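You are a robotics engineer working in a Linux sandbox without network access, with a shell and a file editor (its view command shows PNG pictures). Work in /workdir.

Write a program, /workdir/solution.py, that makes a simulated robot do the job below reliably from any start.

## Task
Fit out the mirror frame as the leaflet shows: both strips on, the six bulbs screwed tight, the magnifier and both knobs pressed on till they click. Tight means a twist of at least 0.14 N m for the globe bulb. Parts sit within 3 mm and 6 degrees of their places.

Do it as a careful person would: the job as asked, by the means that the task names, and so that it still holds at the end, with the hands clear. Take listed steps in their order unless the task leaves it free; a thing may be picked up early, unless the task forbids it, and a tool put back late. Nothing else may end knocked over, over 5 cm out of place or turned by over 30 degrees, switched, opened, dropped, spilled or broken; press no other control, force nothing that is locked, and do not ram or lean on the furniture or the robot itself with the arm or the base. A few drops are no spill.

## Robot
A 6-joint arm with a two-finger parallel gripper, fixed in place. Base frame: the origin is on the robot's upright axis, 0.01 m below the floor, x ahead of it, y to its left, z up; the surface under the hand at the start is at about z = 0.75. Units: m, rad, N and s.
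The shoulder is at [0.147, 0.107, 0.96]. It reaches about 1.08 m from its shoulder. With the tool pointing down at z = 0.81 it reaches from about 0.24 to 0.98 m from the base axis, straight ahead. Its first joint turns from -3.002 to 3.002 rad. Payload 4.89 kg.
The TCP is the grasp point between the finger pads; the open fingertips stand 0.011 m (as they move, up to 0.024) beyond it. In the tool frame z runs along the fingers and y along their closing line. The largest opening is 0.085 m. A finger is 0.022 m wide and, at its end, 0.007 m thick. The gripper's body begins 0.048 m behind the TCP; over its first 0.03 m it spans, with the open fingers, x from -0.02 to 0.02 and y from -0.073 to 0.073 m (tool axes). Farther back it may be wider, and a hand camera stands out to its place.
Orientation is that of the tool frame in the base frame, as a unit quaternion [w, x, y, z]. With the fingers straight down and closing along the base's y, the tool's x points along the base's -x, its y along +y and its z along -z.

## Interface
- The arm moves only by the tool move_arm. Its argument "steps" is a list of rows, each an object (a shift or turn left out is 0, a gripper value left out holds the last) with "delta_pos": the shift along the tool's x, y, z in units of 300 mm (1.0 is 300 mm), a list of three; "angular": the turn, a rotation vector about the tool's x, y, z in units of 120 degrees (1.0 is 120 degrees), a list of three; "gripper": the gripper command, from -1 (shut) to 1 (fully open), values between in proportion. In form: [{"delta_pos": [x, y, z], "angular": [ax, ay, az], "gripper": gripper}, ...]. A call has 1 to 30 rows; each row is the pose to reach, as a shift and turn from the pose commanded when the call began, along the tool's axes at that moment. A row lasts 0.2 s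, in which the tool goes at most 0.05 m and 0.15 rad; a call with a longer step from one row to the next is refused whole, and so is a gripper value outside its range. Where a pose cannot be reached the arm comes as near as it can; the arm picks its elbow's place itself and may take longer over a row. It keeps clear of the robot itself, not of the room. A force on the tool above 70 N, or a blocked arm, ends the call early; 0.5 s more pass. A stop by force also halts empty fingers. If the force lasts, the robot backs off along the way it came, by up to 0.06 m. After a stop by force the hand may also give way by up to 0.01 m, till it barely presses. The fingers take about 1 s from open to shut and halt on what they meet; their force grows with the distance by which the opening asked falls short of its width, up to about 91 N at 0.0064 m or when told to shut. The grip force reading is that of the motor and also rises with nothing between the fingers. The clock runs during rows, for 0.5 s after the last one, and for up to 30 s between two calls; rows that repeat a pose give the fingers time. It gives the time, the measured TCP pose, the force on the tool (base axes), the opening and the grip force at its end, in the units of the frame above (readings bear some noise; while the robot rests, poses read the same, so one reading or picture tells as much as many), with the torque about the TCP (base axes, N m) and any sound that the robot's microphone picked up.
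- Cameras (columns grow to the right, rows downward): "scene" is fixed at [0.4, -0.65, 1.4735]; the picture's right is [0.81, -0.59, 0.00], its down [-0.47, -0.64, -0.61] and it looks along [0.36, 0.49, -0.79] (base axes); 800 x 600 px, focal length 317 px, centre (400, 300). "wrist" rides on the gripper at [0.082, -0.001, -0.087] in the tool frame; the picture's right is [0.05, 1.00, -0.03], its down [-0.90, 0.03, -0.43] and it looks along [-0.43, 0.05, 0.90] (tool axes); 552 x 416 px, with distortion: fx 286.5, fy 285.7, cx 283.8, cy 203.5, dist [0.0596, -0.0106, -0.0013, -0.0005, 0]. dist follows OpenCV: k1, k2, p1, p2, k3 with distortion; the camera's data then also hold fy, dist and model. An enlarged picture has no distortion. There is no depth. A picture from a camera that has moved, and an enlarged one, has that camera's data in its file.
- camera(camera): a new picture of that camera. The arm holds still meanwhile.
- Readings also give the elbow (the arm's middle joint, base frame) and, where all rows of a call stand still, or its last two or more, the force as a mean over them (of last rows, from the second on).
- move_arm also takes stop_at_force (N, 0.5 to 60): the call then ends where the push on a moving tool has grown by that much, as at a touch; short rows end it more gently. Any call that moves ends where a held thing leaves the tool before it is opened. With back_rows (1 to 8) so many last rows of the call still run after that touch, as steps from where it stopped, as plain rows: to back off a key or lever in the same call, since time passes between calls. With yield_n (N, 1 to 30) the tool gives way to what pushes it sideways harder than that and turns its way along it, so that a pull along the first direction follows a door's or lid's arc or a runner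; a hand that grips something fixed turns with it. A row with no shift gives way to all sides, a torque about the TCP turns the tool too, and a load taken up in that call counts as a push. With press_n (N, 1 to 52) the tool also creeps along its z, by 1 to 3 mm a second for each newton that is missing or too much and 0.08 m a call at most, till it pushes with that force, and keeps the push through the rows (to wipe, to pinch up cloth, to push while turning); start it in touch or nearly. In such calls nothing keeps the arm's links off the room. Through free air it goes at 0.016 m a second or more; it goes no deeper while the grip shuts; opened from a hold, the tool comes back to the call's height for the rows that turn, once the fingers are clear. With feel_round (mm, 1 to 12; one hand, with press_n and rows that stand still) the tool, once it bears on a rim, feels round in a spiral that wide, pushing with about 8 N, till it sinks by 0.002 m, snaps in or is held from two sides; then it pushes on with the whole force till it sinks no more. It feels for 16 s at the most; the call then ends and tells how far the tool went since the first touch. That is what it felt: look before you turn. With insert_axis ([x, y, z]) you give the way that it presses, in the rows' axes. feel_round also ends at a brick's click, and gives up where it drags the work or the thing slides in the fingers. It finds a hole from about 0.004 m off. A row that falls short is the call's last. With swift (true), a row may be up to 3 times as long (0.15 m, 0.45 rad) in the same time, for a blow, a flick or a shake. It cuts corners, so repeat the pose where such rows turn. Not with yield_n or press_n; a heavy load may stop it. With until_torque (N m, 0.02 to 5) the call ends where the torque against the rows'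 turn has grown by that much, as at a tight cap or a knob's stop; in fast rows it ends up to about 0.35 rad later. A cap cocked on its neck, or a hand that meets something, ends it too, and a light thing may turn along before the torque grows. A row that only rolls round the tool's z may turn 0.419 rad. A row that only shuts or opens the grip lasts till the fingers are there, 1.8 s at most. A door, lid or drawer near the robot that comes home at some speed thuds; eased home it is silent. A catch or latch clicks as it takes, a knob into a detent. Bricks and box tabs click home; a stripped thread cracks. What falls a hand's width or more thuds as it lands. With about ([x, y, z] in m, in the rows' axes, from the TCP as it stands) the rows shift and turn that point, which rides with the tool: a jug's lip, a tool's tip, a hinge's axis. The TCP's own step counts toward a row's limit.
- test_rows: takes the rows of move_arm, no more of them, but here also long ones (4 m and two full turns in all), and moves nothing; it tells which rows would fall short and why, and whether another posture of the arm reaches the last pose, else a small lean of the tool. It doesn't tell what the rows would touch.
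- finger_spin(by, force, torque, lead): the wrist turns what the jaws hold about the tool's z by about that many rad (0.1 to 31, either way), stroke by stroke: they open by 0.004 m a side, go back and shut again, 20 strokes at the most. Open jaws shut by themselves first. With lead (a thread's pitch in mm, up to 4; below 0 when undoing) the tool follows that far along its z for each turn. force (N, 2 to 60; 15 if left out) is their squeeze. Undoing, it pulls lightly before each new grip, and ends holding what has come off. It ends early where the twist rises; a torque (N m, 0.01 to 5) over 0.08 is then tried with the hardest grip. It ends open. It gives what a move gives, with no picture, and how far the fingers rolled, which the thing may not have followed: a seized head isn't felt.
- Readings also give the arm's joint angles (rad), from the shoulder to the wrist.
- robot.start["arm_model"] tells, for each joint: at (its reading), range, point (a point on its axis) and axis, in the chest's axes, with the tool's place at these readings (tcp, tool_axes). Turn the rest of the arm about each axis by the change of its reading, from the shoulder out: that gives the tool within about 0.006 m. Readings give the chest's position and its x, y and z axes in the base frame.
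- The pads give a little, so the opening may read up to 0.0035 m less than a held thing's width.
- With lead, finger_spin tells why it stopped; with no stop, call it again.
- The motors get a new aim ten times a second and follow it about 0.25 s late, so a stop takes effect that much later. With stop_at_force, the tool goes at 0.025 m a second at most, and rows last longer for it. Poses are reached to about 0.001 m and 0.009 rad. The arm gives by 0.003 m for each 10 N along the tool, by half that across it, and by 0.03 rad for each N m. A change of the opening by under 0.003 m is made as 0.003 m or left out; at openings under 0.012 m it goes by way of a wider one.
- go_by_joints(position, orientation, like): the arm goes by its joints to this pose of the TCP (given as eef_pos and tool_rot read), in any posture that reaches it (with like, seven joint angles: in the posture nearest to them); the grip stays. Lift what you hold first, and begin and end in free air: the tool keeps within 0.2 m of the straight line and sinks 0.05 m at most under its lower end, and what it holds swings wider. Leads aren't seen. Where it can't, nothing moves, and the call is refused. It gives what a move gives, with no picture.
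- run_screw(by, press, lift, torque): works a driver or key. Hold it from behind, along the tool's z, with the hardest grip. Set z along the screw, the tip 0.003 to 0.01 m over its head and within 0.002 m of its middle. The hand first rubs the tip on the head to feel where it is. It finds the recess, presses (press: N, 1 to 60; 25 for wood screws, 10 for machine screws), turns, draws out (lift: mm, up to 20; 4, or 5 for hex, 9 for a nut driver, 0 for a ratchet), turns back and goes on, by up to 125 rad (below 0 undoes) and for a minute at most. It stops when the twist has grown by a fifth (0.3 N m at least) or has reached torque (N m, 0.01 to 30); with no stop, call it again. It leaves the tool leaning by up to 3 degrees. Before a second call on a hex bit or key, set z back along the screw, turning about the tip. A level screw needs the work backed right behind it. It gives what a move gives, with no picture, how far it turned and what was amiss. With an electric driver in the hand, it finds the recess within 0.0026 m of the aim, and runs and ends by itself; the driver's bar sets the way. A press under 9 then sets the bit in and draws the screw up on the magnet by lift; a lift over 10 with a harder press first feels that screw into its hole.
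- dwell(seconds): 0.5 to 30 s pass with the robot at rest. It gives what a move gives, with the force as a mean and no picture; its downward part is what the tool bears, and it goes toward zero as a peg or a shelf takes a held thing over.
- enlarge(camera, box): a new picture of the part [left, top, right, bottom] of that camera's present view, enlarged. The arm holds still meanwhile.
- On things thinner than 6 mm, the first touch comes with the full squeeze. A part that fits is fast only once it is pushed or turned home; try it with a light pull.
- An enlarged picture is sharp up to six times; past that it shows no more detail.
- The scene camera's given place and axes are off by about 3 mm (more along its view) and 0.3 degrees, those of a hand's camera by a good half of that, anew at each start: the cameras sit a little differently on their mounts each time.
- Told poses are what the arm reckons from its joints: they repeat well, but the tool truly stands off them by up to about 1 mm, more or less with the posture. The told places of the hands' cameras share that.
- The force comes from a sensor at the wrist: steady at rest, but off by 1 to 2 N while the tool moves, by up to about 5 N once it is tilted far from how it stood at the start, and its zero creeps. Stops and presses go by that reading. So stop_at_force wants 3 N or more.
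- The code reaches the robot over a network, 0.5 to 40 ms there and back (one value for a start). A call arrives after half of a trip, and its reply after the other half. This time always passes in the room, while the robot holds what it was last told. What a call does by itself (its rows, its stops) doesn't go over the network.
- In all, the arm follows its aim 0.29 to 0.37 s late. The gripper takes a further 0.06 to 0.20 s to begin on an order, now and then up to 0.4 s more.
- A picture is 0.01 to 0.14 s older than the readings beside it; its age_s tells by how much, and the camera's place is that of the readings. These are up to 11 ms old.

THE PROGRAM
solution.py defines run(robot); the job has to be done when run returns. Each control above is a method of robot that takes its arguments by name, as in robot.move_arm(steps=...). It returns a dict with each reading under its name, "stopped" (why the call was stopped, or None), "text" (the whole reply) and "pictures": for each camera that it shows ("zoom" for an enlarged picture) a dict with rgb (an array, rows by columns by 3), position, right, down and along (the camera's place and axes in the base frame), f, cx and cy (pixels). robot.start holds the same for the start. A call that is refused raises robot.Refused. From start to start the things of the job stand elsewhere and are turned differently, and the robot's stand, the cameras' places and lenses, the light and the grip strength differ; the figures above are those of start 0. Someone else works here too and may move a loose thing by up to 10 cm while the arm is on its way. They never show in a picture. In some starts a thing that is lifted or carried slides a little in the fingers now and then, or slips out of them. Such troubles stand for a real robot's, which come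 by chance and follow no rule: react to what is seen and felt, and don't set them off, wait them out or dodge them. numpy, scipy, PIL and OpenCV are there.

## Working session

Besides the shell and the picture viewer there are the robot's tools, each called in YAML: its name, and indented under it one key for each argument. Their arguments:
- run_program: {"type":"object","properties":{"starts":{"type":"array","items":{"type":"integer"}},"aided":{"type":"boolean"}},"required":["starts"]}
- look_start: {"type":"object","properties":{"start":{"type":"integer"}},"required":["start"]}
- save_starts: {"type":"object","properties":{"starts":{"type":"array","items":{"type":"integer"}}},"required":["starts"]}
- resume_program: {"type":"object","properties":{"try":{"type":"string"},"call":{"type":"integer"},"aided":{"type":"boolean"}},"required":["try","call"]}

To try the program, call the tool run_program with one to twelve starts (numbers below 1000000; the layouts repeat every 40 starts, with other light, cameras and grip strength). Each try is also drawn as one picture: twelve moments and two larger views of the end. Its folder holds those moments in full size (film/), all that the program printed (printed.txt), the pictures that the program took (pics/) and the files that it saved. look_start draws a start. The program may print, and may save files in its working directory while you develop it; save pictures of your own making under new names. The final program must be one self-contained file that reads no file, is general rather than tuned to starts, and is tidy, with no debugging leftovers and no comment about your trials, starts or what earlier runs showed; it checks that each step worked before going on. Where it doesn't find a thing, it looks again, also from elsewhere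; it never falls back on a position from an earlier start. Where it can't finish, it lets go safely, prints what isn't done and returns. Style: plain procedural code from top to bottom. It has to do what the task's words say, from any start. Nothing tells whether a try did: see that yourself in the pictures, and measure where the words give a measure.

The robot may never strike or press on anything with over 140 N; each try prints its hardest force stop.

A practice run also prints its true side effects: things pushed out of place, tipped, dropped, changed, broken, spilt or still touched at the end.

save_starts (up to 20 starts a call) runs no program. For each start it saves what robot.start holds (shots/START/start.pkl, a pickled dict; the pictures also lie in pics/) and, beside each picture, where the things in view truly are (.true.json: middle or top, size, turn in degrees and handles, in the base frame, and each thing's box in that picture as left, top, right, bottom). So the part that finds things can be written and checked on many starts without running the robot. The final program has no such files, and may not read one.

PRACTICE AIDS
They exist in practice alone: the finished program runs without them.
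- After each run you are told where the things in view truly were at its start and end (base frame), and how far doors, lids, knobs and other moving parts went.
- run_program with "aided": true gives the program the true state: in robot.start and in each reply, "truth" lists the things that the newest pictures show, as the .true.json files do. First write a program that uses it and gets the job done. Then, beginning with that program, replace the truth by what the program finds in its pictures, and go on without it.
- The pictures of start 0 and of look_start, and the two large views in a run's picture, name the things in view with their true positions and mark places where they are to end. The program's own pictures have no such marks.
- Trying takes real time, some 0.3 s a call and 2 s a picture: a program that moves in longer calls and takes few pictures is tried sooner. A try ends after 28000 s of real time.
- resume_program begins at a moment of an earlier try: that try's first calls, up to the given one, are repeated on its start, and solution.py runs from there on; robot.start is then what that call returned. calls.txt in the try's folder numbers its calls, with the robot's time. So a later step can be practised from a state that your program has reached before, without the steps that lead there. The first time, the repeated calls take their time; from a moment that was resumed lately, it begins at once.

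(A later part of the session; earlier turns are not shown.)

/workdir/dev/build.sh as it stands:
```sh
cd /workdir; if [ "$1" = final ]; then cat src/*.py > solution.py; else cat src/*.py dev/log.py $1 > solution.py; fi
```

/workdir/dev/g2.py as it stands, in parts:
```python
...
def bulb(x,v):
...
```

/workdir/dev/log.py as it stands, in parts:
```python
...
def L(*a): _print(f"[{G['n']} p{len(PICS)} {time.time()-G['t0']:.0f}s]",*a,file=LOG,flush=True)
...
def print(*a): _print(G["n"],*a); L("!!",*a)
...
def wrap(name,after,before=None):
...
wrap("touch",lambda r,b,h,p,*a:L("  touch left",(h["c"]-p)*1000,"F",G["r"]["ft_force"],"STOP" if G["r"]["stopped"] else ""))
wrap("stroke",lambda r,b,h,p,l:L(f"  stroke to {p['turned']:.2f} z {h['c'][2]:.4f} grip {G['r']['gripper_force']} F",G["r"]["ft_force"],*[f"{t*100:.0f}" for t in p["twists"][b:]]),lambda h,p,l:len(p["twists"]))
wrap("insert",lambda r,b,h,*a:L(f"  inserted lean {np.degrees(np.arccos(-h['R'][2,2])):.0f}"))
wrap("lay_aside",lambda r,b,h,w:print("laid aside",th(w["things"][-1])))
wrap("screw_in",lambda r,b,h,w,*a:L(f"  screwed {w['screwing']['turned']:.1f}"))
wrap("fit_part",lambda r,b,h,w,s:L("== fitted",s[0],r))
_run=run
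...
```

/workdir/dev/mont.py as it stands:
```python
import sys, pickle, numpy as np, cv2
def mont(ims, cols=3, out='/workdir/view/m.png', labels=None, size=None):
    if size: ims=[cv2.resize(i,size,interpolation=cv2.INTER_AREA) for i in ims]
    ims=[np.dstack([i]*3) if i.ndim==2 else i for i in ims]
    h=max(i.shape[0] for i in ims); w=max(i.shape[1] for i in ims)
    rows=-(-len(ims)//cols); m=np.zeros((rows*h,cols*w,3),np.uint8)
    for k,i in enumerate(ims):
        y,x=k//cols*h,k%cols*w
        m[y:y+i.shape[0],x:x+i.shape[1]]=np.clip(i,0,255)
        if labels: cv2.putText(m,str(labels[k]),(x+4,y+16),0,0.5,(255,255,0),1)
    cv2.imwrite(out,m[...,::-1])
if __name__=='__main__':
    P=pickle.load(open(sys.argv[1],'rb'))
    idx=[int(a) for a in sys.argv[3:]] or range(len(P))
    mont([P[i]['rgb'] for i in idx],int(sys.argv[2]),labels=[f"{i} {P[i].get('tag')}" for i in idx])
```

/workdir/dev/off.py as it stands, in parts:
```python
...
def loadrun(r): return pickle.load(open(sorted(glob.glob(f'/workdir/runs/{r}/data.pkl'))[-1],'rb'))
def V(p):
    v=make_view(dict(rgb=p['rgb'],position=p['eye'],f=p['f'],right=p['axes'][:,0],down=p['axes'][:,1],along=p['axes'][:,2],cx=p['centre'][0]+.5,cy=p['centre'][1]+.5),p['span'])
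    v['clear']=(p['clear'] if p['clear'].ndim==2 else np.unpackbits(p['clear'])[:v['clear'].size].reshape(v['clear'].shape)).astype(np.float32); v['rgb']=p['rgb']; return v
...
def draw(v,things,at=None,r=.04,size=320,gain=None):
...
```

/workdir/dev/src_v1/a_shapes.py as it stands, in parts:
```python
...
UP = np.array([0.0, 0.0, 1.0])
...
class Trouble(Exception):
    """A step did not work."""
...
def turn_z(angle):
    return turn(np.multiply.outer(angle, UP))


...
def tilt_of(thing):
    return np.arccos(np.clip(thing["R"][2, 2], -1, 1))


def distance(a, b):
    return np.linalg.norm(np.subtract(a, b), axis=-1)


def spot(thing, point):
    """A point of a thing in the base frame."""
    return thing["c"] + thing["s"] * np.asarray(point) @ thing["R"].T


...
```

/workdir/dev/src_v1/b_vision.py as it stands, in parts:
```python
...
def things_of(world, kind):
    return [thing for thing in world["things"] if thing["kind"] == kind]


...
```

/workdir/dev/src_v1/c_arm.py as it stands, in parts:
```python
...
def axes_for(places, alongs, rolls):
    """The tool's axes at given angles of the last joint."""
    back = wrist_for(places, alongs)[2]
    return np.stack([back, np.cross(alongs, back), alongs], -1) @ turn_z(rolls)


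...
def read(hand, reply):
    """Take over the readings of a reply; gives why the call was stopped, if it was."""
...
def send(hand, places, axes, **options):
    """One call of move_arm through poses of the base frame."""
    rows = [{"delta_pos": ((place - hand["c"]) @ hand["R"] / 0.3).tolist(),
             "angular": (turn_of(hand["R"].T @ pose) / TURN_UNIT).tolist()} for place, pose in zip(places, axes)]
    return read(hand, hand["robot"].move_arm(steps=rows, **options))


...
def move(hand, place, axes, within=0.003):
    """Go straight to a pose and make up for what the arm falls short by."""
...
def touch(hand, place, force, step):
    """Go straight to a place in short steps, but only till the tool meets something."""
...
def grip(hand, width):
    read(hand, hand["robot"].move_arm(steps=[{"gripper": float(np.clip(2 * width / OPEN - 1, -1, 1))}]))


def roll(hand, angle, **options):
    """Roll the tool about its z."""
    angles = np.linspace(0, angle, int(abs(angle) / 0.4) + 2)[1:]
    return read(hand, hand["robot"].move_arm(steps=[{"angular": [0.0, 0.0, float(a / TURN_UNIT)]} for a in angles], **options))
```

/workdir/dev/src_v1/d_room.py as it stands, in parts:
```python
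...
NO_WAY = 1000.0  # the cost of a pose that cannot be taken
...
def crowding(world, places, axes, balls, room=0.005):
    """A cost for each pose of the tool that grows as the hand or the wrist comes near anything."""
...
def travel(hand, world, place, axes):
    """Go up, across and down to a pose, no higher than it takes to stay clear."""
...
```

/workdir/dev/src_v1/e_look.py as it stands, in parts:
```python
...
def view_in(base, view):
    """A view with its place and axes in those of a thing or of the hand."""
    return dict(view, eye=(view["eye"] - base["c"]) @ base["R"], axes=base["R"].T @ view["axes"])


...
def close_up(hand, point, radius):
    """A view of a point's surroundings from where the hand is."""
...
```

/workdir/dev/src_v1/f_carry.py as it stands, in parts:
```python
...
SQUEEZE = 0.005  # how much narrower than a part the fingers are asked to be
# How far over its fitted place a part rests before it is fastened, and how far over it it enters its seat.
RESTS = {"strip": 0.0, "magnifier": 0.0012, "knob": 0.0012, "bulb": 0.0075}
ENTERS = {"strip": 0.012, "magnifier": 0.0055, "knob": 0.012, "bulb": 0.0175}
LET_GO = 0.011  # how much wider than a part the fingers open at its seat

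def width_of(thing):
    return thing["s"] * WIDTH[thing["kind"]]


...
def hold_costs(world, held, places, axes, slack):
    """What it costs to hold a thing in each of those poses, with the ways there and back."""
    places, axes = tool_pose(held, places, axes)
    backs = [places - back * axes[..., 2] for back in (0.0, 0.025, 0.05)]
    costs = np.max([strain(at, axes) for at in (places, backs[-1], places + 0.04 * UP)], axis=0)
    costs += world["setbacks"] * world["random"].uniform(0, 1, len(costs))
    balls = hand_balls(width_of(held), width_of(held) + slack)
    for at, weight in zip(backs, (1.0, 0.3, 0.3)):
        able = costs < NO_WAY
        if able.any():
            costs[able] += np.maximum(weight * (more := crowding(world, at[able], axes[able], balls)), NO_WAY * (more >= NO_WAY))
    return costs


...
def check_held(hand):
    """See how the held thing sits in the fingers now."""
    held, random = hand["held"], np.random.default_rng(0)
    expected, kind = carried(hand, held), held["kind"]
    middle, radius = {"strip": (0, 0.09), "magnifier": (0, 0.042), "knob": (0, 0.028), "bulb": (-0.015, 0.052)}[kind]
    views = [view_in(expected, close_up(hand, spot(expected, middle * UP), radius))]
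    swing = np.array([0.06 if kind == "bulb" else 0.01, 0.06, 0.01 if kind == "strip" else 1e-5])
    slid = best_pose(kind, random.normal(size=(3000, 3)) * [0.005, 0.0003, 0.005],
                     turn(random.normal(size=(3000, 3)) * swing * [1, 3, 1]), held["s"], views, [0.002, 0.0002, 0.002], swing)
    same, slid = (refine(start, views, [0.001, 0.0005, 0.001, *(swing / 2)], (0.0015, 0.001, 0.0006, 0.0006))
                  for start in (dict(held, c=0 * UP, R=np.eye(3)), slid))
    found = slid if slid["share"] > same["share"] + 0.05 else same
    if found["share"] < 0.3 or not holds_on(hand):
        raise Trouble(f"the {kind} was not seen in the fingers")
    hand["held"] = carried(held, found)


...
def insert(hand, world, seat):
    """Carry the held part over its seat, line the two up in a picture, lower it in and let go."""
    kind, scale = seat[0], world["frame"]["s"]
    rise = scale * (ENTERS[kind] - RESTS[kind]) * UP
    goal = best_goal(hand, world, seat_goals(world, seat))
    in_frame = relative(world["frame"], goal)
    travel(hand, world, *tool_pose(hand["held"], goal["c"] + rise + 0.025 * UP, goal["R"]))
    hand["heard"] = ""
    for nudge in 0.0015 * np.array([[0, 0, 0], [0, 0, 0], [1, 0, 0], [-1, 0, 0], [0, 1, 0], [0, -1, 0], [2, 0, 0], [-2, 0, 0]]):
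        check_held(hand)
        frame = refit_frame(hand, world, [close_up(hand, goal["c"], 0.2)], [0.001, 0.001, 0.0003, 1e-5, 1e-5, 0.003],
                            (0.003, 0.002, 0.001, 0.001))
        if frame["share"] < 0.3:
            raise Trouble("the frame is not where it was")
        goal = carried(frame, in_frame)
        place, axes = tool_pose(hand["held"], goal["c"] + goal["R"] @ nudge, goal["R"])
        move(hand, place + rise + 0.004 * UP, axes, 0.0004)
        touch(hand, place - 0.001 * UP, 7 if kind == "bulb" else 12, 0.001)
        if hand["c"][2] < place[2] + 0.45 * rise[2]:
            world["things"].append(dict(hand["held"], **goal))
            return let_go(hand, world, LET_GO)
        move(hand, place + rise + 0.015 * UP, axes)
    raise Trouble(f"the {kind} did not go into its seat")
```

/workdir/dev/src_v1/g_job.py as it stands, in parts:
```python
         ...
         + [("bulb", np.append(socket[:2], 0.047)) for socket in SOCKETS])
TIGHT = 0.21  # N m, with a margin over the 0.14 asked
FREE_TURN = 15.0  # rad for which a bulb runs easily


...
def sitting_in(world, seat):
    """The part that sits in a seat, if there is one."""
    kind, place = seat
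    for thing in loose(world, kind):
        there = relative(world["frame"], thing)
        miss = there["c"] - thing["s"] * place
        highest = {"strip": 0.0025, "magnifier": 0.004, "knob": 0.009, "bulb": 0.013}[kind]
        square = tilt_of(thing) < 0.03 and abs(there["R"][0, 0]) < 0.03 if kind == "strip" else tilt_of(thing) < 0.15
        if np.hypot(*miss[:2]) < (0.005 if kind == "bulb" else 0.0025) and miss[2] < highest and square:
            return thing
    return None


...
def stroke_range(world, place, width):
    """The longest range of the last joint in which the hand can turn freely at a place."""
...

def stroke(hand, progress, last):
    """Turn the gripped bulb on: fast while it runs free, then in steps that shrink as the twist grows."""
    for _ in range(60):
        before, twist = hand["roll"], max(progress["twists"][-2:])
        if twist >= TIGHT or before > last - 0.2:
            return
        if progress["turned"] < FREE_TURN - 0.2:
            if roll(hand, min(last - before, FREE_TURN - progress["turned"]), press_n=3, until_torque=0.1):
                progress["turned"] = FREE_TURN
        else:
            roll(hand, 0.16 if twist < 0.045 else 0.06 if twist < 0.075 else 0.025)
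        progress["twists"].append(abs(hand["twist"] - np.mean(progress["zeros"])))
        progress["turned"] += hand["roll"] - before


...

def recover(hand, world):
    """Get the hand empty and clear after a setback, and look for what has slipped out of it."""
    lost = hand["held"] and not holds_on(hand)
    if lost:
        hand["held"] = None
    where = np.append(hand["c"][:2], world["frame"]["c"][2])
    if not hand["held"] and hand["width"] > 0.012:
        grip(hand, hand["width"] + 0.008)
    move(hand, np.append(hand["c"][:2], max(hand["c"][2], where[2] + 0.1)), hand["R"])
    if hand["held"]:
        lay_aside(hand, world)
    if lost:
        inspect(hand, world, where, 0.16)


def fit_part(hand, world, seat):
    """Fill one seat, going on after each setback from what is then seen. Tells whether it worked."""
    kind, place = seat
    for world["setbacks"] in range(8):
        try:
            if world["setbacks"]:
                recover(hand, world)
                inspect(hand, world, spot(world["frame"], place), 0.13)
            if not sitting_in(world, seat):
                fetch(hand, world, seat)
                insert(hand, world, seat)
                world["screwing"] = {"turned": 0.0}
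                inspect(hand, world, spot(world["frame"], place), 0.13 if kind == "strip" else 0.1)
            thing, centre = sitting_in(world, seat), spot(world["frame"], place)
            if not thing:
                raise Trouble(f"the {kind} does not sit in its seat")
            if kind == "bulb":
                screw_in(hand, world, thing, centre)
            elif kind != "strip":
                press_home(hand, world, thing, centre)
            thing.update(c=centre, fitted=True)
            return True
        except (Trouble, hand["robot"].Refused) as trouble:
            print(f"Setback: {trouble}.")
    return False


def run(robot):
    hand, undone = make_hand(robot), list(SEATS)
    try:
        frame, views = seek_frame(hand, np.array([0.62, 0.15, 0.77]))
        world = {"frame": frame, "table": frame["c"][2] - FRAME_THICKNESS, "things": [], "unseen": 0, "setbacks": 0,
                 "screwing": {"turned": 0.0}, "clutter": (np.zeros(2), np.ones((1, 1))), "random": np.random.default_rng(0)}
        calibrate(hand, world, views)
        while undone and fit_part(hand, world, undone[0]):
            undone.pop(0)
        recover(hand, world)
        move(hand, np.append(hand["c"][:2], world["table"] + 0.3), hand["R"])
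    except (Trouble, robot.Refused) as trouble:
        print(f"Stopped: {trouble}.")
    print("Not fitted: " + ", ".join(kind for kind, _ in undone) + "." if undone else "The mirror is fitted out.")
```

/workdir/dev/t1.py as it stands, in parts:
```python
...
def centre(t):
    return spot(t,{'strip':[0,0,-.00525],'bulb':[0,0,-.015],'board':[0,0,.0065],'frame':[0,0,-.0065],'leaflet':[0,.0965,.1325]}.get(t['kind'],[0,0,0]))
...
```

View /workdir/view/m.png

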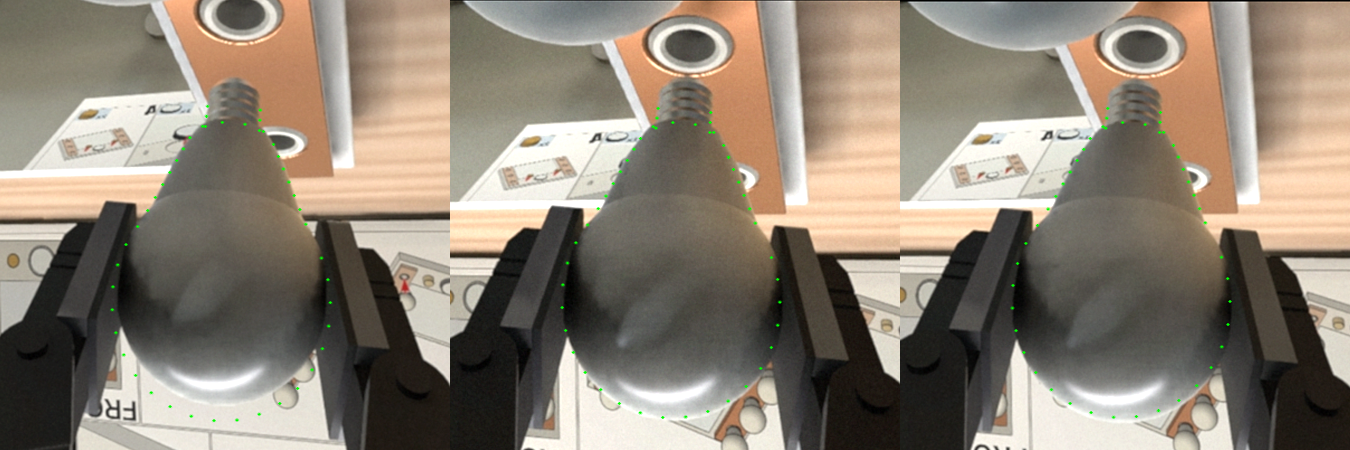

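```bash
cd /workdir && python3 - <<'E'
import re
def sub(f,a,b):
    s=open(f).read(); assert s.count(a)==1,(f,a,s.count(a)); open(f,'w').write(s.replace(a,b))
f='src/f_carry.py'
sub(f,'''# How far over its fitted place a part rests before it is fastened, and how far over it it enters its seat.
RESTS = {"strip": 0.0, "magnifier": 0.0012, "knob": 0.0012, "bulb": 0.0075}
ENTERS = {"strip": 0.012, "magnifier": 0.0055, "knob": 0.012, "bulb": 0.0175}
''','''# Heights over its fitted place at which a part enters its seat, is surely in, and at the lowest rests unfastened.
ENTERS = {"strip": 0.012, "magnifier": 0.0055, "knob": 0.012, "bulb": 0.0175}
CAUGHT = {"strip": 0.005, "magnifier": 0.0032, "knob": 0.006, "bulb": 0.0138}
RESTS = {"strip": 0.0, "magnifier": 0.0012, "knob": 0.0012, "bulb": 0.0065}
''')
sub(f,'''    views = [view_in(expected, close_up(hand, spot(expected, middle * UP), radius))]
    swing = np.array([0.06 if kind == "bulb" else 0.01, 0.06, 0.01 if kind == "strip" else 1e-5])
''','''    views = [view_in(expected, close_up(hand, spot(expected, middle * UP), radius))]
    views[0]["clear"][3:-3, 3:-3] = 1.0  # the fingers hide nothing of what is between them
    # A bulb is seen broadside, which hardly shows a swing toward the camera.
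    swing = np.array([0.06, 0.003, 1e-5] if kind == "bulb" else [0.02, 0.06, 0.02 if kind == "strip" else 1e-5])
''')
sub(f,'''        if hand["c"][2] < place[2] + 0.45 * rise[2]:''','''        if hand["c"][2] < place[2] + scale * (CAUGHT[kind] - RESTS[kind]):''')
sub(f,'''            costs[able] += np.maximum(weight * (more := crowding(world, at[able], axes[able], balls)), NO_WAY * (more >= NO_WAY))
''','''            more = crowding(world, at[able], axes[able], balls)
            costs[able] += np.where(more < NO_WAY, weight * more, more)
''')
f='src/g_job.py'
sub(f,'''TIGHT = 0.21  # N m, with a margin over the 0.14 asked
FREE_TURN = 15.0  # rad for which a bulb runs easily
''','''SEATED, TIGHT = 0.3, 0.18  # N m: the twist of a bulb on its seat, and the 0.14 asked with a margin for noise
LEAD = 0.00046  # how far a bulb sinks for each rad
LAST_TURN = 6.0  # rad: within this of where it should be home, a bulb is turned in steps
''')
sub(f,'''        highest = {"strip": 0.0025, "magnifier": 0.004, "knob": 0.009, "bulb": 0.013}[kind]
        square = tilt_of(thing) < 0.03 and abs(there["R"][0, 0]) < 0.03 if kind == "strip" else tilt_of(thing) < 0.15
''','''        highest = {"strip": 0.0025, "magnifier": 0.004, "knob": 0.009, "bulb": 0.016}[kind]
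        square = tilt_of(thing) < 0.15 and (kind != "strip" or np.hypot(*there["R"][::2, 0]) < 0.025)
''')
s=open(f).read()
a,b=s.index('def stroke(hand'),s.index('def recover(')
s=s[:a]+'''def is_tight(twists):
    """Whether a bulb has met its seat, or has long been tight while the pads slip on it."""
    return twists[-1] >= SEATED or (twists[-1] >= TIGHT and np.sum(np.greater(twists, TIGHT)) > 24)


def stroke(hand, progress, last):
    """Turn the gripped bulb on: fast while it runs free, then in steps that shrink as the twist grows."""
    twists = progress["twists"]
    for _ in range(150):
        before, free = hand["roll"], progress["left"] - LAST_TURN
        if is_tight(twists) or before > last - 0.2:
            return
        if progress["easy"] and free > 0.2:
            progress["easy"] = not roll(hand, min(last - before, free), press_n=3, until_torque=0.1)
        else:
            rise = max(twists[-2:]) - min(np.median(twists[:9]), 0.035)
            angle = 0.14 if rise < 0.025 else 0.05 if rise < 0.045 else 0.012
            send(hand, [hand["c"] - LEAD * angle * UP], [hand["R"] @ turn_z(angle)])
        twists.append(abs(hand["twist"] - np.mean(progress["zeros"])))
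        progress["left"] -= hand["roll"] - before


def screw_in(hand, world, bulb, centre):
    """Turn a bulb in, stroke by stroke, till it is home and takes the twist asked."""
    width, place = width_of(bulb), np.append(centre[:2], bulb["c"][2] + 0.006)
    first, last = stroke_range(world, place - 0.01 * UP, width + LET_GO)
    axes = axes_for(place, -UP, first)
    grip(hand, width + LET_GO)
    travel(hand, world, place + 0.06 * UP, axes)
    # Till its twist has been felt, a bulb is taken to be nearly tight.
    progress = {"left": (bulb["c"][2] - centre[2]) / bulb["s"] / LEAD, "easy": True, "twists": [0.1],
                "zeros": [hand["twist"]]}
    move(hand, place + 0.04 * UP, axes, 0.001)
    touch(hand, place, 5, 0.004)
    if distance(hand["c"], place) > 0.003:
        raise Trouble("the fingers met something on their way to the bulb")
    for _ in range(int((progress["left"] + LAST_TURN) / (last - first - 0.2)) + 1):
        roll(hand, first - hand["roll"])
        move(hand, np.append(place[:2], hand["c"][2]), axes, 0.0005)
        progress["zeros"].append(hand["twist"])
        grip(hand, width - SQUEEZE)
        stroke(hand, progress, last)
        grip(hand, width + LET_GO)
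        if is_tight(progress["twists"]):
            break
    move(hand, place + 0.06 * UP, hand["R"])
    if not is_tight(progress["twists"]) or progress["left"] > 1.25 * LAST_TURN:
        raise Trouble("the bulb did not screw home")


'''+s[b:]
s=s.replace('''                world["screwing"] = {"turned": 0.0}
''','').replace('''"screwing": {"turned": 0.0}, ''','')
open(f,'w').write(s)
f='dev/log.py'
sub(f,"stroke to {p['turned']:.2f}","stroke left {p['left']:.2f}")
sub(f,'''wrap("screw_in",lambda r,b,h,w,*a:L(f"  screwed {w['screwing']['turned']:.1f}"))\n''','')
sub(f,"2700","4500")
E
cat dev/data.py; sed -n 1,25p dev/t1.py; ls dev
```

```text
import pickle, json, glob, numpy as np
STARTS=[s for s in range(20) if s!=6]
def survey(s): return pickle.load(open(glob.glob(f'/workdir/runs/00[45]_start{s}/pics.pkl')[0],'rb'))
def truth(s, P=None):
    th=list((P or survey(s))[0]['all'])
    for c in ['scene','wrist']: th+=json.load(open(f'/workdir/shots/{s}/pics/000_{c}.true.json'))['things']
    out=[]
    for t in th:
        if not any(o['name']==t['name'] and np.linalg.norm(np.subtract(o['centre'],t['centre']))<0.02 for o in out): out.append(t)
    return out
import sys,time,pickle; sys.path[:0]=['/workdir/dev','/workdir']
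import data
exec(open('/workdir/src/a_shapes.py').read()+open('/workdir/src/b_vision.py').read())
cv2.setNumThreads(1)
np.set_printoptions(precision=3, suppress=True, linewidth=170)
NAME={'strip':'socket strip','magnifier':'magnifier','knob':'dimmer knob','bulb':'globe bulb','board':'bulb board','frame':'mirror frame','leaflet':'mirror leaflet'}
def load(s):
    P=data.survey(s); V=[]
    for p in P:
        if 'dist' in p:
            f=p['f']; K=np.array([[f,0,p['cx']-.5],[0,p['fy'],p['cy']-.5],[0,0,1]]); K2=K.copy(); K2[0,0]=K2[1,1]=f*1.07
            p=dict(p,rgb=cv2.undistort(p['rgb'],K,np.array(p['dist']),None,K2),f=f*1.07)
        v=make_view(p,0.45); v['rgb']=p['rgb']
        h,w=v['clear'].shape; X,Y=np.meshgrid(np.arange(w),np.arange(h))
        ray=np.dstack([(X-v['centre'][0])/v['f'],(Y-v['centre'][1])/v['f'],1+0*X])@v['axes'].T@p['R']
        v['clear'][(ray[...,0]/ray[...,2]<-0.62)&(abs(ray[...,1]/ray[...,2])>0.33)|(ray[...,0]/ray[...,2]<-1.4)]=0
        V.append(v)
    return V,data.truth(s,P)
def centre(t):
    return spot(t,{'strip':[0,0,-.00525],'bulb':[0,0,-.015],'board':[0,0,.0065],'frame':[0,0,-.0065],'leaflet':[0,.0965,.1325]}.get(t['kind'],[0,0,0]))
def err(t,T):
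    c=[q for q in T if q['name']==NAME[t['kind']]]
    if not c: return np.ones(3)*9,None
    q=min(c,key=lambda q:distance(q['centre'],centre(t))); return centre(t)-q['centre'],q
def one(s):
base.py
build.sh
cand0.pkl
cand1.pkl
cand10.pkl
cand11.pkl
cand12.pkl
cand13.pkl
cand14.pkl
cand15.pkl
cand16.pkl
cand17.pkl
cand18.pkl
cand19.pkl
cand2.pkl
cand3.pkl
cand4.pkl
cand5.pkl
cand7.pkl
cand8.pkl
cand9.pkl
data.py
e1.py
e2.py
e3.py
e4.py
e5.py
e6.py
e7.py
e8.py
e9.py
g1.py
g2.py
h1.py
held.pkl
log.py
mk.sh
mont.py
off.py
src_v1
t1.py
t2.py
t3.py
t4.py
vis.py
x0.pkl
x1.py
```

```bash
cd /workdir && sh dev/build.sh && python3 -c "
import ast;ast.parse(open('solution.py').read())" && python3 -m pyflakes solution.py 2>/dev/null | head; rm -f log.txt
```

```text
(no output)
```

run_program:
  starts: [1,2,3,4,5,8,9,10]
  aided: true

```text
start 1: the program did not end by itself; ended at 81 s after 96 calls; force stops 0; side effects: none; picture: runs/016_start1/film.png
truly, at the start (base frame, m): mirror frame middle [0.636, 0.102, 0.757], turned -171.0 degrees; socket strip middle [0.571, 0.357, 0.75], turned 65.0 degrees; socket strip middle [0.508, -0.113, 0.75], turned 86.0 degrees; globe bulb middle [0.569, 0.51, 0.783], turned 128.0 degrees; globe bulb middle [0.681, 0.531, 0.755], turned 123.0 degrees; globe bulb middle [0.692, 0.399, 0.762], turned 107.0 degrees; dimmer knob middle [0.798, 0.402, 0.747], turned -31.0 degrees; globe bulb middle [0.641, -0.322, 0.756], turned 5.0 degrees; globe bulb middle [0.514, -0.294, 0.755], turned -44.0 degrees; globe bulb middle [0.77, -0.138, 0.756], turned -88.0 degrees; dimmer knob middle [0.489, -0.164, 0.753], turned -150.0 degrees; magnifier middle [0.451, -0.199, 0.751], turned -5.0 degrees; bulb board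 middle [0.61, 0.414, 0.751], turned -115.0 degrees
truly, at the end (base frame, m): mirror frame middle [0.636, 0.102, 0.757], turned -171.0 degrees; socket strip middle [0.571, 0.357, 0.75], turned 65.0 degrees; socket strip middle [0.508, -0.113, 0.75], turned 86.0 degrees; globe bulb middle [0.569, 0.51, 0.783], turned 128.0 degrees; globe bulb middle [0.681, 0.531, 0.755], turned 123.0 degrees; globe bulb middle [0.692, 0.399, 0.762], turned 107.0 degrees; dimmer knob middle [0.798, 0.402, 0.747], turned -31.0 degrees; globe bulb middle [0.641, -0.322, 0.756], turned 5.0 degrees; globe bulb middle [0.514, -0.294, 0.755], turned -44.0 degrees; globe bulb middle [0.77, -0.138, 0.756], turned -88.0 degrees; dimmer knob middle [0.489, -0.164, 0.753], turned -150.0 degrees; magnifier middle [0.451, -0.199, 0.751], turned -5.0 degrees; bulb board middle [0.595, -0.164, 0.751], turned -93.0 degrees; mirror leaflet middle [0.943, 0.034, 0.872], turned -90.0 degrees

start 2: the program did not end by itself; ended at 81 s after 96 calls; force stops 0; side effects: none; picture: runs/016_start2/film.png
truly, at the start (base frame, m): mirror frame middle [0.663, 0.171, 0.769], turned -98.0 degrees; socket strip middle [0.613, 0.408, 0.761], turned 85.0 degrees; socket strip middle [0.679, -0.041, 0.761], turned 88.0 degrees; globe bulb middle [0.593, 0.519, 0.773], turned -24.0 degrees; globe bulb middle [0.585, 0.658, 0.768], turned 67.0 degrees; globe bulb middle [0.727, 0.481, 0.774], turned 37.0 degrees; dimmer knob middle [0.5, 0.504, 0.764], turned 69.0 degrees; globe bulb middle [0.568, -0.132, 0.774], turned 12.0 degrees; globe bulb middle [0.605, -0.279, 0.768], turned -145.0 degrees; globe bulb middle [0.81, -0.203, 0.768], turned -98.0 degrees; dimmer knob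 middle [0.622, -0.151, 0.764], turned -120.0 degrees; magnifier middle [0.696, -0.117, 0.764], turned -33.0 degrees; bulb board middle [0.619, 0.482, 0.762], turned -95.0 degrees
truly, at the end (base frame, m): mirror frame middle [0.663, 0.171, 0.769], turned -98.0 degrees; socket strip middle [0.613, 0.408, 0.761], turned 85.0 degrees; socket strip middle [0.679, -0.041, 0.761], turned 88.0 degrees; globe bulb middle [0.593, 0.519, 0.773], turned -24.0 degrees; globe bulb middle [0.585, 0.658, 0.768], turned 67.0 degrees; globe bulb middle [0.727, 0.481, 0.774], turned 37.0 degrees; dimmer knob middle [0.5, 0.504, 0.764], turned 69.0 degrees; globe bulb middle [0.568, -0.132, 0.774], turned 12.0 degrees; globe bulb middle [0.605, -0.279, 0.768], turned -145.0 degrees; globe bulb middle [0.81, -0.203, 0.768], turned -98.0 degrees; dimmer knob middle [0.622, -0.151, 0.764], turned -120.0 degrees; magnifier middle [0.696, -0.117, 0.764], turned -33.0 degrees; bulb board middle [0.646, -0.135, 0.762], turned -95.0 degrees; mirror leaflet middle [0.971, 0.207, 0.882], turned -99.0 degrees

start 3: the program ran to its end; ended at 1449 s after 1022 calls; force stops 0; side effects: none; picture: runs/016_start3/film.png
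truly, at the start (base frame, m): mirror frame middle [0.662, 0.107, 0.765], turned -169.0 degrees; socket strip middle [0.657, 0.36, 0.758], turned 67.0 degrees; socket strip middle [0.564, -0.107, 0.758], turned 89.0 degrees; globe bulb middle [0.487, 0.5, 0.763], turned -154.0 degrees; globe bulb middle [0.812, 0.499, 0.764], turned 22.0 degrees; globe bulb middle [0.771, 0.388, 0.769], turned -72.0 degrees; dimmer knob middle [0.656, 0.419, 0.761], turned 78.0 degrees; globe bulb middle [0.473, -0.292, 0.772], turned -58.0 degrees; globe bulb middle [0.579, -0.317, 0.763], turned -59.0 degrees; globe bulb middle [0.638, -0.311, 0.764], turned 97.0 degrees; dimmer knob middle [0.532, -0.155, 0.761], turned -105.0 degrees; magnifier middle [0.63, -0.171, 0.761], turned -81.0 degrees
truly, at the end (base frame, m): mirror frame middle [0.66, 0.105, 0.765], turned -170.0 degrees; socket strip middle [0.777, 0.124, 0.777], turned 10.0 degrees; socket strip middle [0.544, 0.085, 0.777], turned 10.0 degrees; globe bulb middle [0.763, 0.2, 0.803], turned -29.0 degrees; globe bulb middle [0.532, 0.161, 0.803], turned -179.0 degrees; globe bulb middle [0.545, 0.085, 0.803], turned 60.0 degrees; dimmer knob middle [0.588, 0.18, 0.781], turned -12.0 degrees; globe bulb middle [0.557, 0.01, 0.803], turned 15.0 degrees; globe bulb middle [0.776, 0.125, 0.803], turned 45.0 degrees; globe bulb middle [0.789, 0.049, 0.803], turned -14.0 degrees; dimmer knob middle [0.704, 0.2, 0.781], turned -69.0 degrees; magnifier middle [0.646, 0.19, 0.775], turned 92.0 degrees; bulb board middle [0.581, -0.175, 0.759], turned -88.0 degrees
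1022 The mirror is fitted out.
real 2456s

start 4: the program ran to its end; ended at 1368 s after 971 calls; force stops 0; side effects: none; picture: runs/016_start4/film.png
truly, at the start (base frame, m): mirror frame middle [0.536, 0.099, 0.752], turned -98.0 degrees; socket strip middle [0.522, 0.321, 0.744], turned 84.0 degrees; socket strip middle [0.482, -0.134, 0.744], turned 92.0 degrees; globe bulb middle [0.567, 0.403, 0.757], turned 26.0 degrees; globe bulb middle [0.453, 0.413, 0.757], turned -112.0 degrees; globe bulb middle [0.624, 0.465, 0.781], turned 112.0 degrees; dimmer knob middle [0.48, 0.376, 0.748], turned -154.0 degrees; globe bulb middle [0.349, -0.194, 0.756], turned 110.0 degrees; globe bulb middle [0.379, -0.322, 0.759], turned -120.0 degrees; globe bulb middle [0.69, -0.331, 0.751], turned -17.0 degrees; dimmer knob middle [0.412, -0.209, 0.748], turned -118.0 degrees; magnifier middle [0.477, -0.212, 0.748], turned 169.0 degrees; bulb board middle [0.53, 0.398, 0.746], turned -96.0 degrees
truly, at the end (base frame, m): mirror frame middle [0.534, 0.101, 0.752], turned -97.0 degrees; socket strip middle [0.517, -0.026, 0.766], turned 83.0 degrees; socket strip middle [0.551, 0.228, 0.766], turned 83.0 degrees; globe bulb middle [0.634, 0.218, 0.794], turned -31.0 degrees; globe bulb middle [0.518, -0.027, 0.794], turned -149.0 degrees; globe bulb middle [0.468, 0.239, 0.794], turned -52.0 degrees; dimmer knob middle [0.449, 0.176, 0.769], turned -4.0 degrees; globe bulb middle [0.551, 0.228, 0.794], turned -14.0 degrees; globe bulb middle [0.601, -0.038, 0.794], turned 76.0 degrees; globe bulb middle [0.435, -0.016, 0.794], turned 51.0 degrees; dimmer knob middle [0.432, 0.049, 0.769], turned 143.0 degrees; magnifier middle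 [0.441, 0.113, 0.763], turned 174.0 degrees; soap dispenser middle [0.802, -0.221, 0.815], turned -88.0 degrees; bulb board middle [0.487, -0.198, 0.746], turned -93.0 degrees; mirror leaflet middle [0.866, 0.126, 0.865], turned -106.0 degrees
726 Setback: the fingers met something on their way to the bulb.
971 The mirror is fitted out.
real 2313s

start 5: the program ran to its end; ended at 1427 s after 957 calls; force stops 0; side effects: none; picture: runs/016_start5/film.png
truly, at the start (base frame, m): mirror frame middle [0.688, 0.206, 0.761], turned -83.0 degrees; socket strip middle [0.665, 0.427, 0.754], turned -75.0 degrees; socket strip middle [0.666, -0.008, 0.754], turned 108.0 degrees; globe bulb middle [0.46, 0.631, 0.76], turned 143.0 degrees; globe bulb middle [0.584, 0.506, 0.767], turned 122.0 degrees; globe bulb middle [0.718, 0.582, 0.79], turned -124.0 degrees; dimmer knob middle [0.694, 0.503, 0.757], turned 143.0 degrees; globe bulb middle [0.624, -0.145, 0.77], turned -161.0 degrees; globe bulb middle [0.701, -0.229, 0.762], turned -20.0 degrees; globe bulb middle [0.546, -0.143, 0.763], turned -55.0 degrees; dimmer knob middle [0.574, -0.163, 0.757], turned 39.0 degrees; magnifier middle [0.781, -0.197, 0.754], turned 142.0 degrees; bulb board middle [0.684, -0.092, 0.755], turned -74.0 degrees
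truly, at the end (base frame, m): mirror frame middle [0.687, 0.206, 0.761], turned -83.0 degrees; socket strip middle [0.703, 0.081, 0.775], turned -83.0 degrees; socket strip middle [0.672, 0.332, 0.775], turned 97.0 degrees; globe bulb middle [0.621, 0.07, 0.803], turned -30.0 degrees; globe bulb middle [0.672, 0.332, 0.803], turned 53.0 degrees; globe bulb middle [0.59, 0.322, 0.803], turned 32.0 degrees; dimmer knob middle [0.587, 0.258, 0.778], turned 38.0 degrees; globe bulb middle [0.754, 0.342, 0.803], turned -1.0 degrees; globe bulb middle [0.784, 0.09, 0.803], turned -45.0 degrees; globe bulb middle [0.703, 0.08, 0.803], turned -121.0 degrees; dimmer knob middle [0.602, 0.132, 0.778], turned 29.0 degrees; magnifier middle [0.595, 0.195, 0.772], turned -40.0 degrees; mirror leaflet middle [0.988, 0.279, 0.874], turned -79.0 degrees; bulb board middle [0.684, -0.092, 0.755], turned -74.0 degrees
251 laid aside bu(0.633,-0.057,0.7729 t71 0.77)
957 The mirror is fitted out.
real 2389s

start 8: the program did not end by itself; ended at 79 s after 96 calls; force stops 0; side effects: none; picture: runs/016_start8/film.png
truly, at the start (base frame, m): mirror frame middle [0.664, 0.239, 0.76], turned 3.0 degrees; socket strip middle [0.657, 0.454, 0.752], turned 84.0 degrees; socket strip middle [0.665, 0.005, 0.752], turned -86.0 degrees; globe bulb middle [0.618, 0.664, 0.761], turned 16.0 degrees; globe bulb middle [0.619, 0.528, 0.765], turned -155.0 degrees; globe bulb middle [0.748, 0.6, 0.789], turned -10.0 degrees; dimmer knob middle [0.54, 0.528, 0.756], turned 146.0 degrees; globe bulb middle [0.529, -0.107, 0.763], turned -115.0 degrees; globe bulb middle [0.541, -0.245, 0.759], turned -107.0 degrees; globe bulb middle [0.855, -0.166, 0.759],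 turned 70.0 degrees; dimmer knob middle [0.525, -0.006, 0.756], turned 162.0 degrees; magnifier middle [0.705, -0.065, 0.756], turned 109.0 degrees; bulb board middle [0.655, 0.536, 0.754], turned -97.0 degrees
truly, at the end (base frame, m): mirror frame middle [0.664, 0.239, 0.76], turned 3.0 degrees; socket strip middle [0.657, 0.454, 0.752], turned 84.0 degrees; socket strip middle [0.665, 0.005, 0.752], turned -86.0 degrees; globe bulb middle [0.618, 0.664, 0.761], turned 16.0 degrees; globe bulb middle [0.619, 0.528, 0.765], turned -155.0 degrees; globe bulb middle [0.748, 0.6, 0.789], turned -10.0 degrees; dimmer knob middle [0.54, 0.528, 0.756], turned 146.0 degrees; globe bulb middle [0.529, -0.107, 0.763], turned -115.0 degrees; globe bulb middle [0.541, -0.245, 0.759], turned -107.0 degrees; globe bulb middle [0.855, -0.166, 0.759], turned 70.0 degrees; dimmer knob middle [0.525, -0.006, 0.756], turned 162.0 degrees; magnifier middle [0.705, -0.065, 0.756], turned 109.0 degrees; bulb board middle [0.665, -0.057, 0.754], turned -83.0 degrees

start 9: the program ran to its end; ended at 386 s after 271 calls; force stops 0; side effects: none; picture: runs/016_start9/film.png
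truly, at the start (base frame, m): mirror frame middle [0.638, 0.216, 0.752], turned -89.0 degrees; socket strip middle [0.638, 0.462, 0.745], turned 108.0 degrees; socket strip middle [0.556, 0.001, 0.745], turned 79.0 degrees; globe bulb middle [0.505, 0.52, 0.757], turned -170.0 degrees; globe bulb middle [0.593, 0.606, 0.781], turned -95.0 degrees; globe bulb middle [0.689, 0.556, 0.758], turned -65.0 degrees; dimmer knob middle [0.587, 0.519, 0.748], turned 6.0 degrees; globe bulb middle [0.505, -0.099, 0.764], turned 90.0 degrees; globe bulb middle [0.563, -0.144, 0.781], turned 157.0 degrees; globe bulb middle [0.646, -0.147, 0.781], turned -79.0 degrees; dimmer knob middle [0.746, -0.127, 0.742], turned -110.0 degrees; magnifier middle [0.599, -0.087, 0.748], turned 160.0 degrees; bulb board middle [0.616, 0.534, 0.746], turned -72.0 degrees
truly, at the end (base frame, m): mirror frame middle [0.638, 0.216, 0.752], turned -89.0 degrees; socket strip middle [0.637, 0.397, 0.743], turned 92.0 degrees; socket strip middle [0.636, 0.34, 0.766], turned 91.0 degrees; globe bulb middle [0.504, 0.52, 0.758], turned -171.0 degrees; globe bulb middle [0.593, 0.606, 0.781], turned -95.0 degrees; globe bulb middle [0.689, 0.556, 0.758], turned -65.0 degrees; dimmer knob middle [0.587, 0.519, 0.748], turned 6.0 degrees; globe bulb middle [0.505, -0.099, 0.764], turned 90.0 degrees; globe bulb middle [0.563, -0.144, 0.781], turned 157.0 degrees; globe bulb middle [0.646, -0.147, 0.781], turned -79.0 degrees; dimmer knob middle [0.746, -0.127, 0.742], turned -110.0 degrees; magnifier middle [0.599, -0.087, 0.748], turned 160.0 degrees; bulb board middle [0.616, 0.534, 0.746], turned -73.0 degrees
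111 Setback: the arm was stopped: stopped in row 6: the held thing left the tool; the commanded pose is now the measured one.
164 Setback: no strip could be taken.
179 Setback: no strip could be taken.
194 Setback: no strip could be taken.
209 Setback: no strip could be taken.
224 Setback: no strip could be taken.
239 Setback: no strip could be taken.
254 Setback: no strip could be taken.
269 Setback: no strip could be taken.
271 Not fitted: strip, magnifier, knob, knob, bulb, bulb, bulb, bulb, bulb, bulb.
real 449s

start 10: the program ran to its end; ended at 1461 s after 989 calls; force stops 0; side effects: none; picture: runs/016_start10/film.png
truly, at the start (base frame, m): mirror frame middle [0.636, 0.038, 0.765], turned -102.0 degrees; socket strip middle [0.601, 0.26, 0.757], turned 89.0 degrees; socket strip middle [0.573, -0.169, 0.757], turned 87.0 degrees; globe bulb middle [0.753, 0.343, 0.765], turned 101.0 degrees; globe bulb middle [0.58, 0.324, 0.77], turned -159.0 degrees; globe bulb middle [0.687, 0.405, 0.793], turned -112.0 degrees; dimmer knob middle [0.488, 0.356, 0.761], turned -125.0 degrees; globe bulb middle [0.491, -0.246, 0.77], turned 83.0 degrees; globe bulb middle [0.548, -0.414, 0.764], turned -128.0 degrees; globe bulb middle [0.402, -0.281, 0.766], turned 65.0 degrees; dimmer knob middle [0.409, -0.105, 0.754], turned 97.0 degrees; magnifier middle [0.586, -0.271, 0.761], turned 88.0 degrees; bulb board middle [0.596, 0.339, 0.759], turned -96.0 degrees; bulb board middle [0.555, -0.251, 0.759], turned -96.0 degrees
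truly, at the end (base frame, m): mirror frame middle [0.634, 0.045, 0.765], turned -101.0 degrees; socket strip middle [0.61, -0.079, 0.778], turned 79.0 degrees; socket strip middle [0.659, 0.167, 0.778], turned 79.0 degrees; globe bulb middle [0.689, -0.094, 0.806], turned 90.0 degrees; globe bulb middle [0.739, 0.151, 0.806], turned -61.0 degrees; globe bulb middle [0.579, 0.183, 0.806], turned 37.0 degrees; dimmer knob middle [0.557, 0.124, 0.782], turned 28.0 degrees; globe bulb middle [0.659, 0.167, 0.806], turned -77.0 degrees; globe bulb middle [0.53, -0.062, 0.806], turned 0.0 degrees; globe bulb middle [0.609, -0.078, 0.806], turned -105.0 degrees; dimmer knob middle [0.532, 0.001, 0.782], turned 97.0 degrees; magnifier middle [0.544, 0.063, 0.775], turned 21.0 degrees; mirror leaflet middle [0.917, -0.125, 0.878], turned -82.0 degrees; bulb board middle [0.555, -0.251, 0.759], turned -96.0 degrees
989 The mirror is fitted out.
real 2655s
```

```bash
cd /workdir && ls -la runs/016_start1; cat runs/016_start1/printed.txt; cat runs/016_start1/log.txt; tail -3 runs/016_start1/calls.txt; for s in 3 4 5 9 10; do head -2 runs/016_start$s/log.txt | cut -c1-90; done; head -2 runs/014_start0/log.txt | cut -c1-90; free -m; cat /sys/fs/cgroup/memory.max /sys/fs/cgroup/memory.peak /sys/fs/cgroup/memory.events 2>/dev/null; df -h /workdir | tail -1; du -sh runs; dmesg 2>/dev/null | tail -5
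```

```text
total 1276
drwxr-xr-x  4 agent agent    4096 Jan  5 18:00 .
drwxr-xr-x 45 agent agent    4096 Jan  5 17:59 ..
-rw-r--r--  1 agent agent    1733 Jan  1  1970 calls.txt
drwxr-xr-x  2 agent agent    4096 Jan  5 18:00 film
-rw-r--r--  1 agent agent 1204353 Jan  1  1970 film.png
-rw-r--r--  1 agent agent      91 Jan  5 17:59 log.txt
drwxr-xr-x  2 agent agent    4096 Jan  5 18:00 pics
-rw-r--r--  1 agent agent       0 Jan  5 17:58 printed.txt
-rw-r--r--  1 agent agent   70216 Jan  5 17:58 solution.py
[39 p24 39s] calib [-2.7  2.5 -3.3  2.6  2.2 -3.4] s 0.9710 fr(0.636,0.102,0.7640 t0 0.82)
94 78.8 s enlarge
95 81.1 s move_arm
96 81.1 s enlarge
[39 p24 35s] calib [-1.5  0.3 -2.5 -0.   0.9  0.6] s 0.9793 fr(0.662,0.107,0.7719 t0 0.88)
[96 p66 214s] stock missing 0 kn(0.532,-0.155,0.7616 t1 0.78) kn(0.655,0.420,0.7611 t3 0.7
[39 p24 35s] calib [ 1.8  1.7  1.7 -0.4  1.4  0.6] s 1.0717 fr(0.535,0.099,0.7591 t0 0.93)
[96 p66 231s] stock missing 0 kn(0.411,-0.208,0.7481 t1 0.78) bu(0.361,-0.202,0.7624 t69 0
[39 p24 50s] calib [-1.5 -0.8 -1.7  2.   0.4 -2. ] s 1.0561 fr(0.687,0.206,0.7684 t0 0.81)
[96 p66 224s] stock missing 0 kn(0.693,0.504,0.7576 t5 0.72) bu(0.475,0.631,0.7647 t73 0.8
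[39 p24 51s] calib [-0.8 -0.5 -4.5  0.4 -1.6 -1.3] s 1.0429 fr(0.638,0.216,0.7601 t0 0.88)
[96 p66 229s] stock missing 0 kn(0.587,0.519,0.7492 t1 0.78) bu(0.593,0.606,0.7978 t0 0.88
[39 p24 51s] calib [ 1.   0.7 -3.   0.5 -1.5 -0.9] s 1.0392 fr(0.635,0.039,0.7718 t0 0.86)
[96 p66 222s] stock missing 0 bu(0.562,-0.417,0.7693 t68 0.84) bu(0.503,-0.254,0.7759 t70 
[39 p24 30s] calib [-2.3  3.  -4.  -0.6  2.2  2.1] s 1.0256 fr(0.721,0.147,0.7760 t0 0.89)
[96 p66 179s] stock missing 0 kn(0.775,0.548,0.7625 t22 0.76) kn(0.514,-0.241,0.7594 t2 0.
               total        used        free      shared  buff/cache   available
Mem:            3983         353        3498          13         355        3630
Swap:              0           0           0
/dev/vda        252G  4.3G   77G   6% /
2.9G	runs
```

```bash
cd /workdir && export OMP_NUM_THREADS=1 OPENBLAS_NUM_THREADS=1; sed -n 3,16p runs/016_start9/log.txt | cut -c1-200; grep -B8 -A3 "fingers met" runs/016_start4/log.txt | cut -c1-200; python3 - <<'E'
exec(open('dev/off.py').read())
d=loadrun('016_start9'); 
print({p['rgb'].shape for p in d['pics']})
v=V(d['pics'][30]); print({k:(x.shape,x.nbytes//1000) for k,x in v.items() if hasattr(x,'nbytes') and x.nbytes>1000})
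w=d['ev'][-1][4]
for q in d['pics'][-1]['truth']:
    if 'strip' in q['name']: print(q)
mont([cv2.resize(draw(V(p),things_of(w,'strip')),(500,377)) for p in d['pics'][-3:]],3)
E
```

```text
[103 p69 250s] inspect missing 0 frame d [0. 0. 0.] 0.0 0.88 st(0.638,0.463,0.7498 t1 0.88)[ 0.  -0.1 -0.5]
[103 p69 250s] pick st(0.638,0.463,0.7498 t1 0.88) cost 4.3 slack 0.02 lean 1 slant -0 [ 0.   0.  15.7]
[108 p70 255s]   touch left [ 0.4 -0.1 -0.1] F [0.5, -0.3, 0.6] 
[110 p70 261s]   picked w -0.1 F 38.3
[111 p70 263s] !! Setback: the arm was stopped: stopped in row 6: the held thing left the tool; the commanded pose is now the measured one.
[120 p73 269s] inspect missing 0 frame d [ 0.2 -0.2 -0. ] 0.1 0.92
[127 p76 274s] inspect missing 0 frame d [-0.   0.2  0.1] 0.2 0.92
[134 p79 282s] inspect missing 0 frame d [0. 0. 0.] 0.0 0.92 st(0.556,0.001,0.7495 t1 0.88)[ 0.2 -0.1 -0.4]
[134 p79 282s] pick st(0.556,0.001,0.7495 t1 0.88) cost 5.3 slack 0.02 lean 1 slant -0 [ 0.   0.  15.7]
[139 p80 286s]   touch left [ 0.5  0.1 -0.2] F [0.8, -0.6, 0.6] 
[141 p80 291s]   picked w -0.1 F 38.9
[143 p81 294s]   held d [ 0.1  0.3 -0.2] [ 0.  -0.2  0.2] 0.79
[144 p82 295s]   frame d [ 0.  -0.4  0.1] 0.7 0.74
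[148 p82 304s]   touch left [-0.4 -0.1  1. ] F [0.9, -0.1, 2.7] 
[638 p147 1458s]   touch left [-0.2 -0.4  0.4] F [-0.7, -0.1, 0.4] 
[641 p147 1475s]   stroke left 12.07 z 0.8218 grip 21.3 F [-1.0, 0.3, 2.9] 1
[645 p147 1501s]   stroke left 6.47 z 0.8183 grip 21.1 F [-0.2, -0.1, 0.3] 2
[710 p147 1681s]   stroke left 1.57 z 0.8160 grip 16.9 F [-1.2, -0.1, 5.4] 2 2 2 2 2 2 3 2 2 2 2 2 2 2 3 2 2 2 2 2 3 2 2 3 3 3 2 2 3 9 8 9 8 10 10 11 11 12 11 13 13 14 13 14 15 16 17 17 18 18 18 19 20
[712 p147 1685s] == fitted bulb True
[720 p150 1693s] inspect missing 0 frame d [0. 0. 0.] 0.0 0.86 bu(0.466,0.421,0.7626 t70 0.81)[-0.2  0.2 -0.2]
[720 p150 1694s] pick bu(0.466,0.421,0.7626 t70 0.81) cost 2.9 slack 0.02 lean 41 slant 29 [-0.   0.   5.2]
[725 p151 1698s]   touch left [ 7.4  5.1 10.6] F [2.9, -0.1, -1.5] STOP
[726 p151 1699s] !! Setback: the fingers met something on their way to the bulb.
[736 p154 1706s] inspect missing 0 frame d [ 0.4 -0.1  0.1] -1.1 0.89
[743 p157 1712s] inspect missing 0 frame d [0. 0. 0.] 0.0 0.89 bu(0.467,0.421,0.7625 t69 0.83)[ 0.3  0.4 -0.1]
[743 p157 1713s] pick bu(0.467,0.421,0.7625 t69 0.83) cost 3.9 slack 0.008 lean 29 slant 40 [-0.   0.   5.2]
{(417, 552, 3)}
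{'image': ((417, 552, 3), 2762), 'clear': ((417, 552), 920), 'small': ((417, 552, 3), 2762), 'edges': ((417, 552, 2), 1841), 'rgb': ((417, 552, 3), 690)}
{'name': 'socket strip', 'centre': [0.637, 0.397, 0.743], 'size': [0.044, 0.234, 0.011], 'yaw': 92.0, 'tilt': 4, 'foot_top_z': [0.733, 0.752]}
{'name': 'socket strip', 'centre': [0.636, 0.34, 0.766], 'size': [0.044, 0.234, 0.011], 'yaw': 91.0, 'tilt': 0, 'foot_top_z': [0.76, 0.771]}
```

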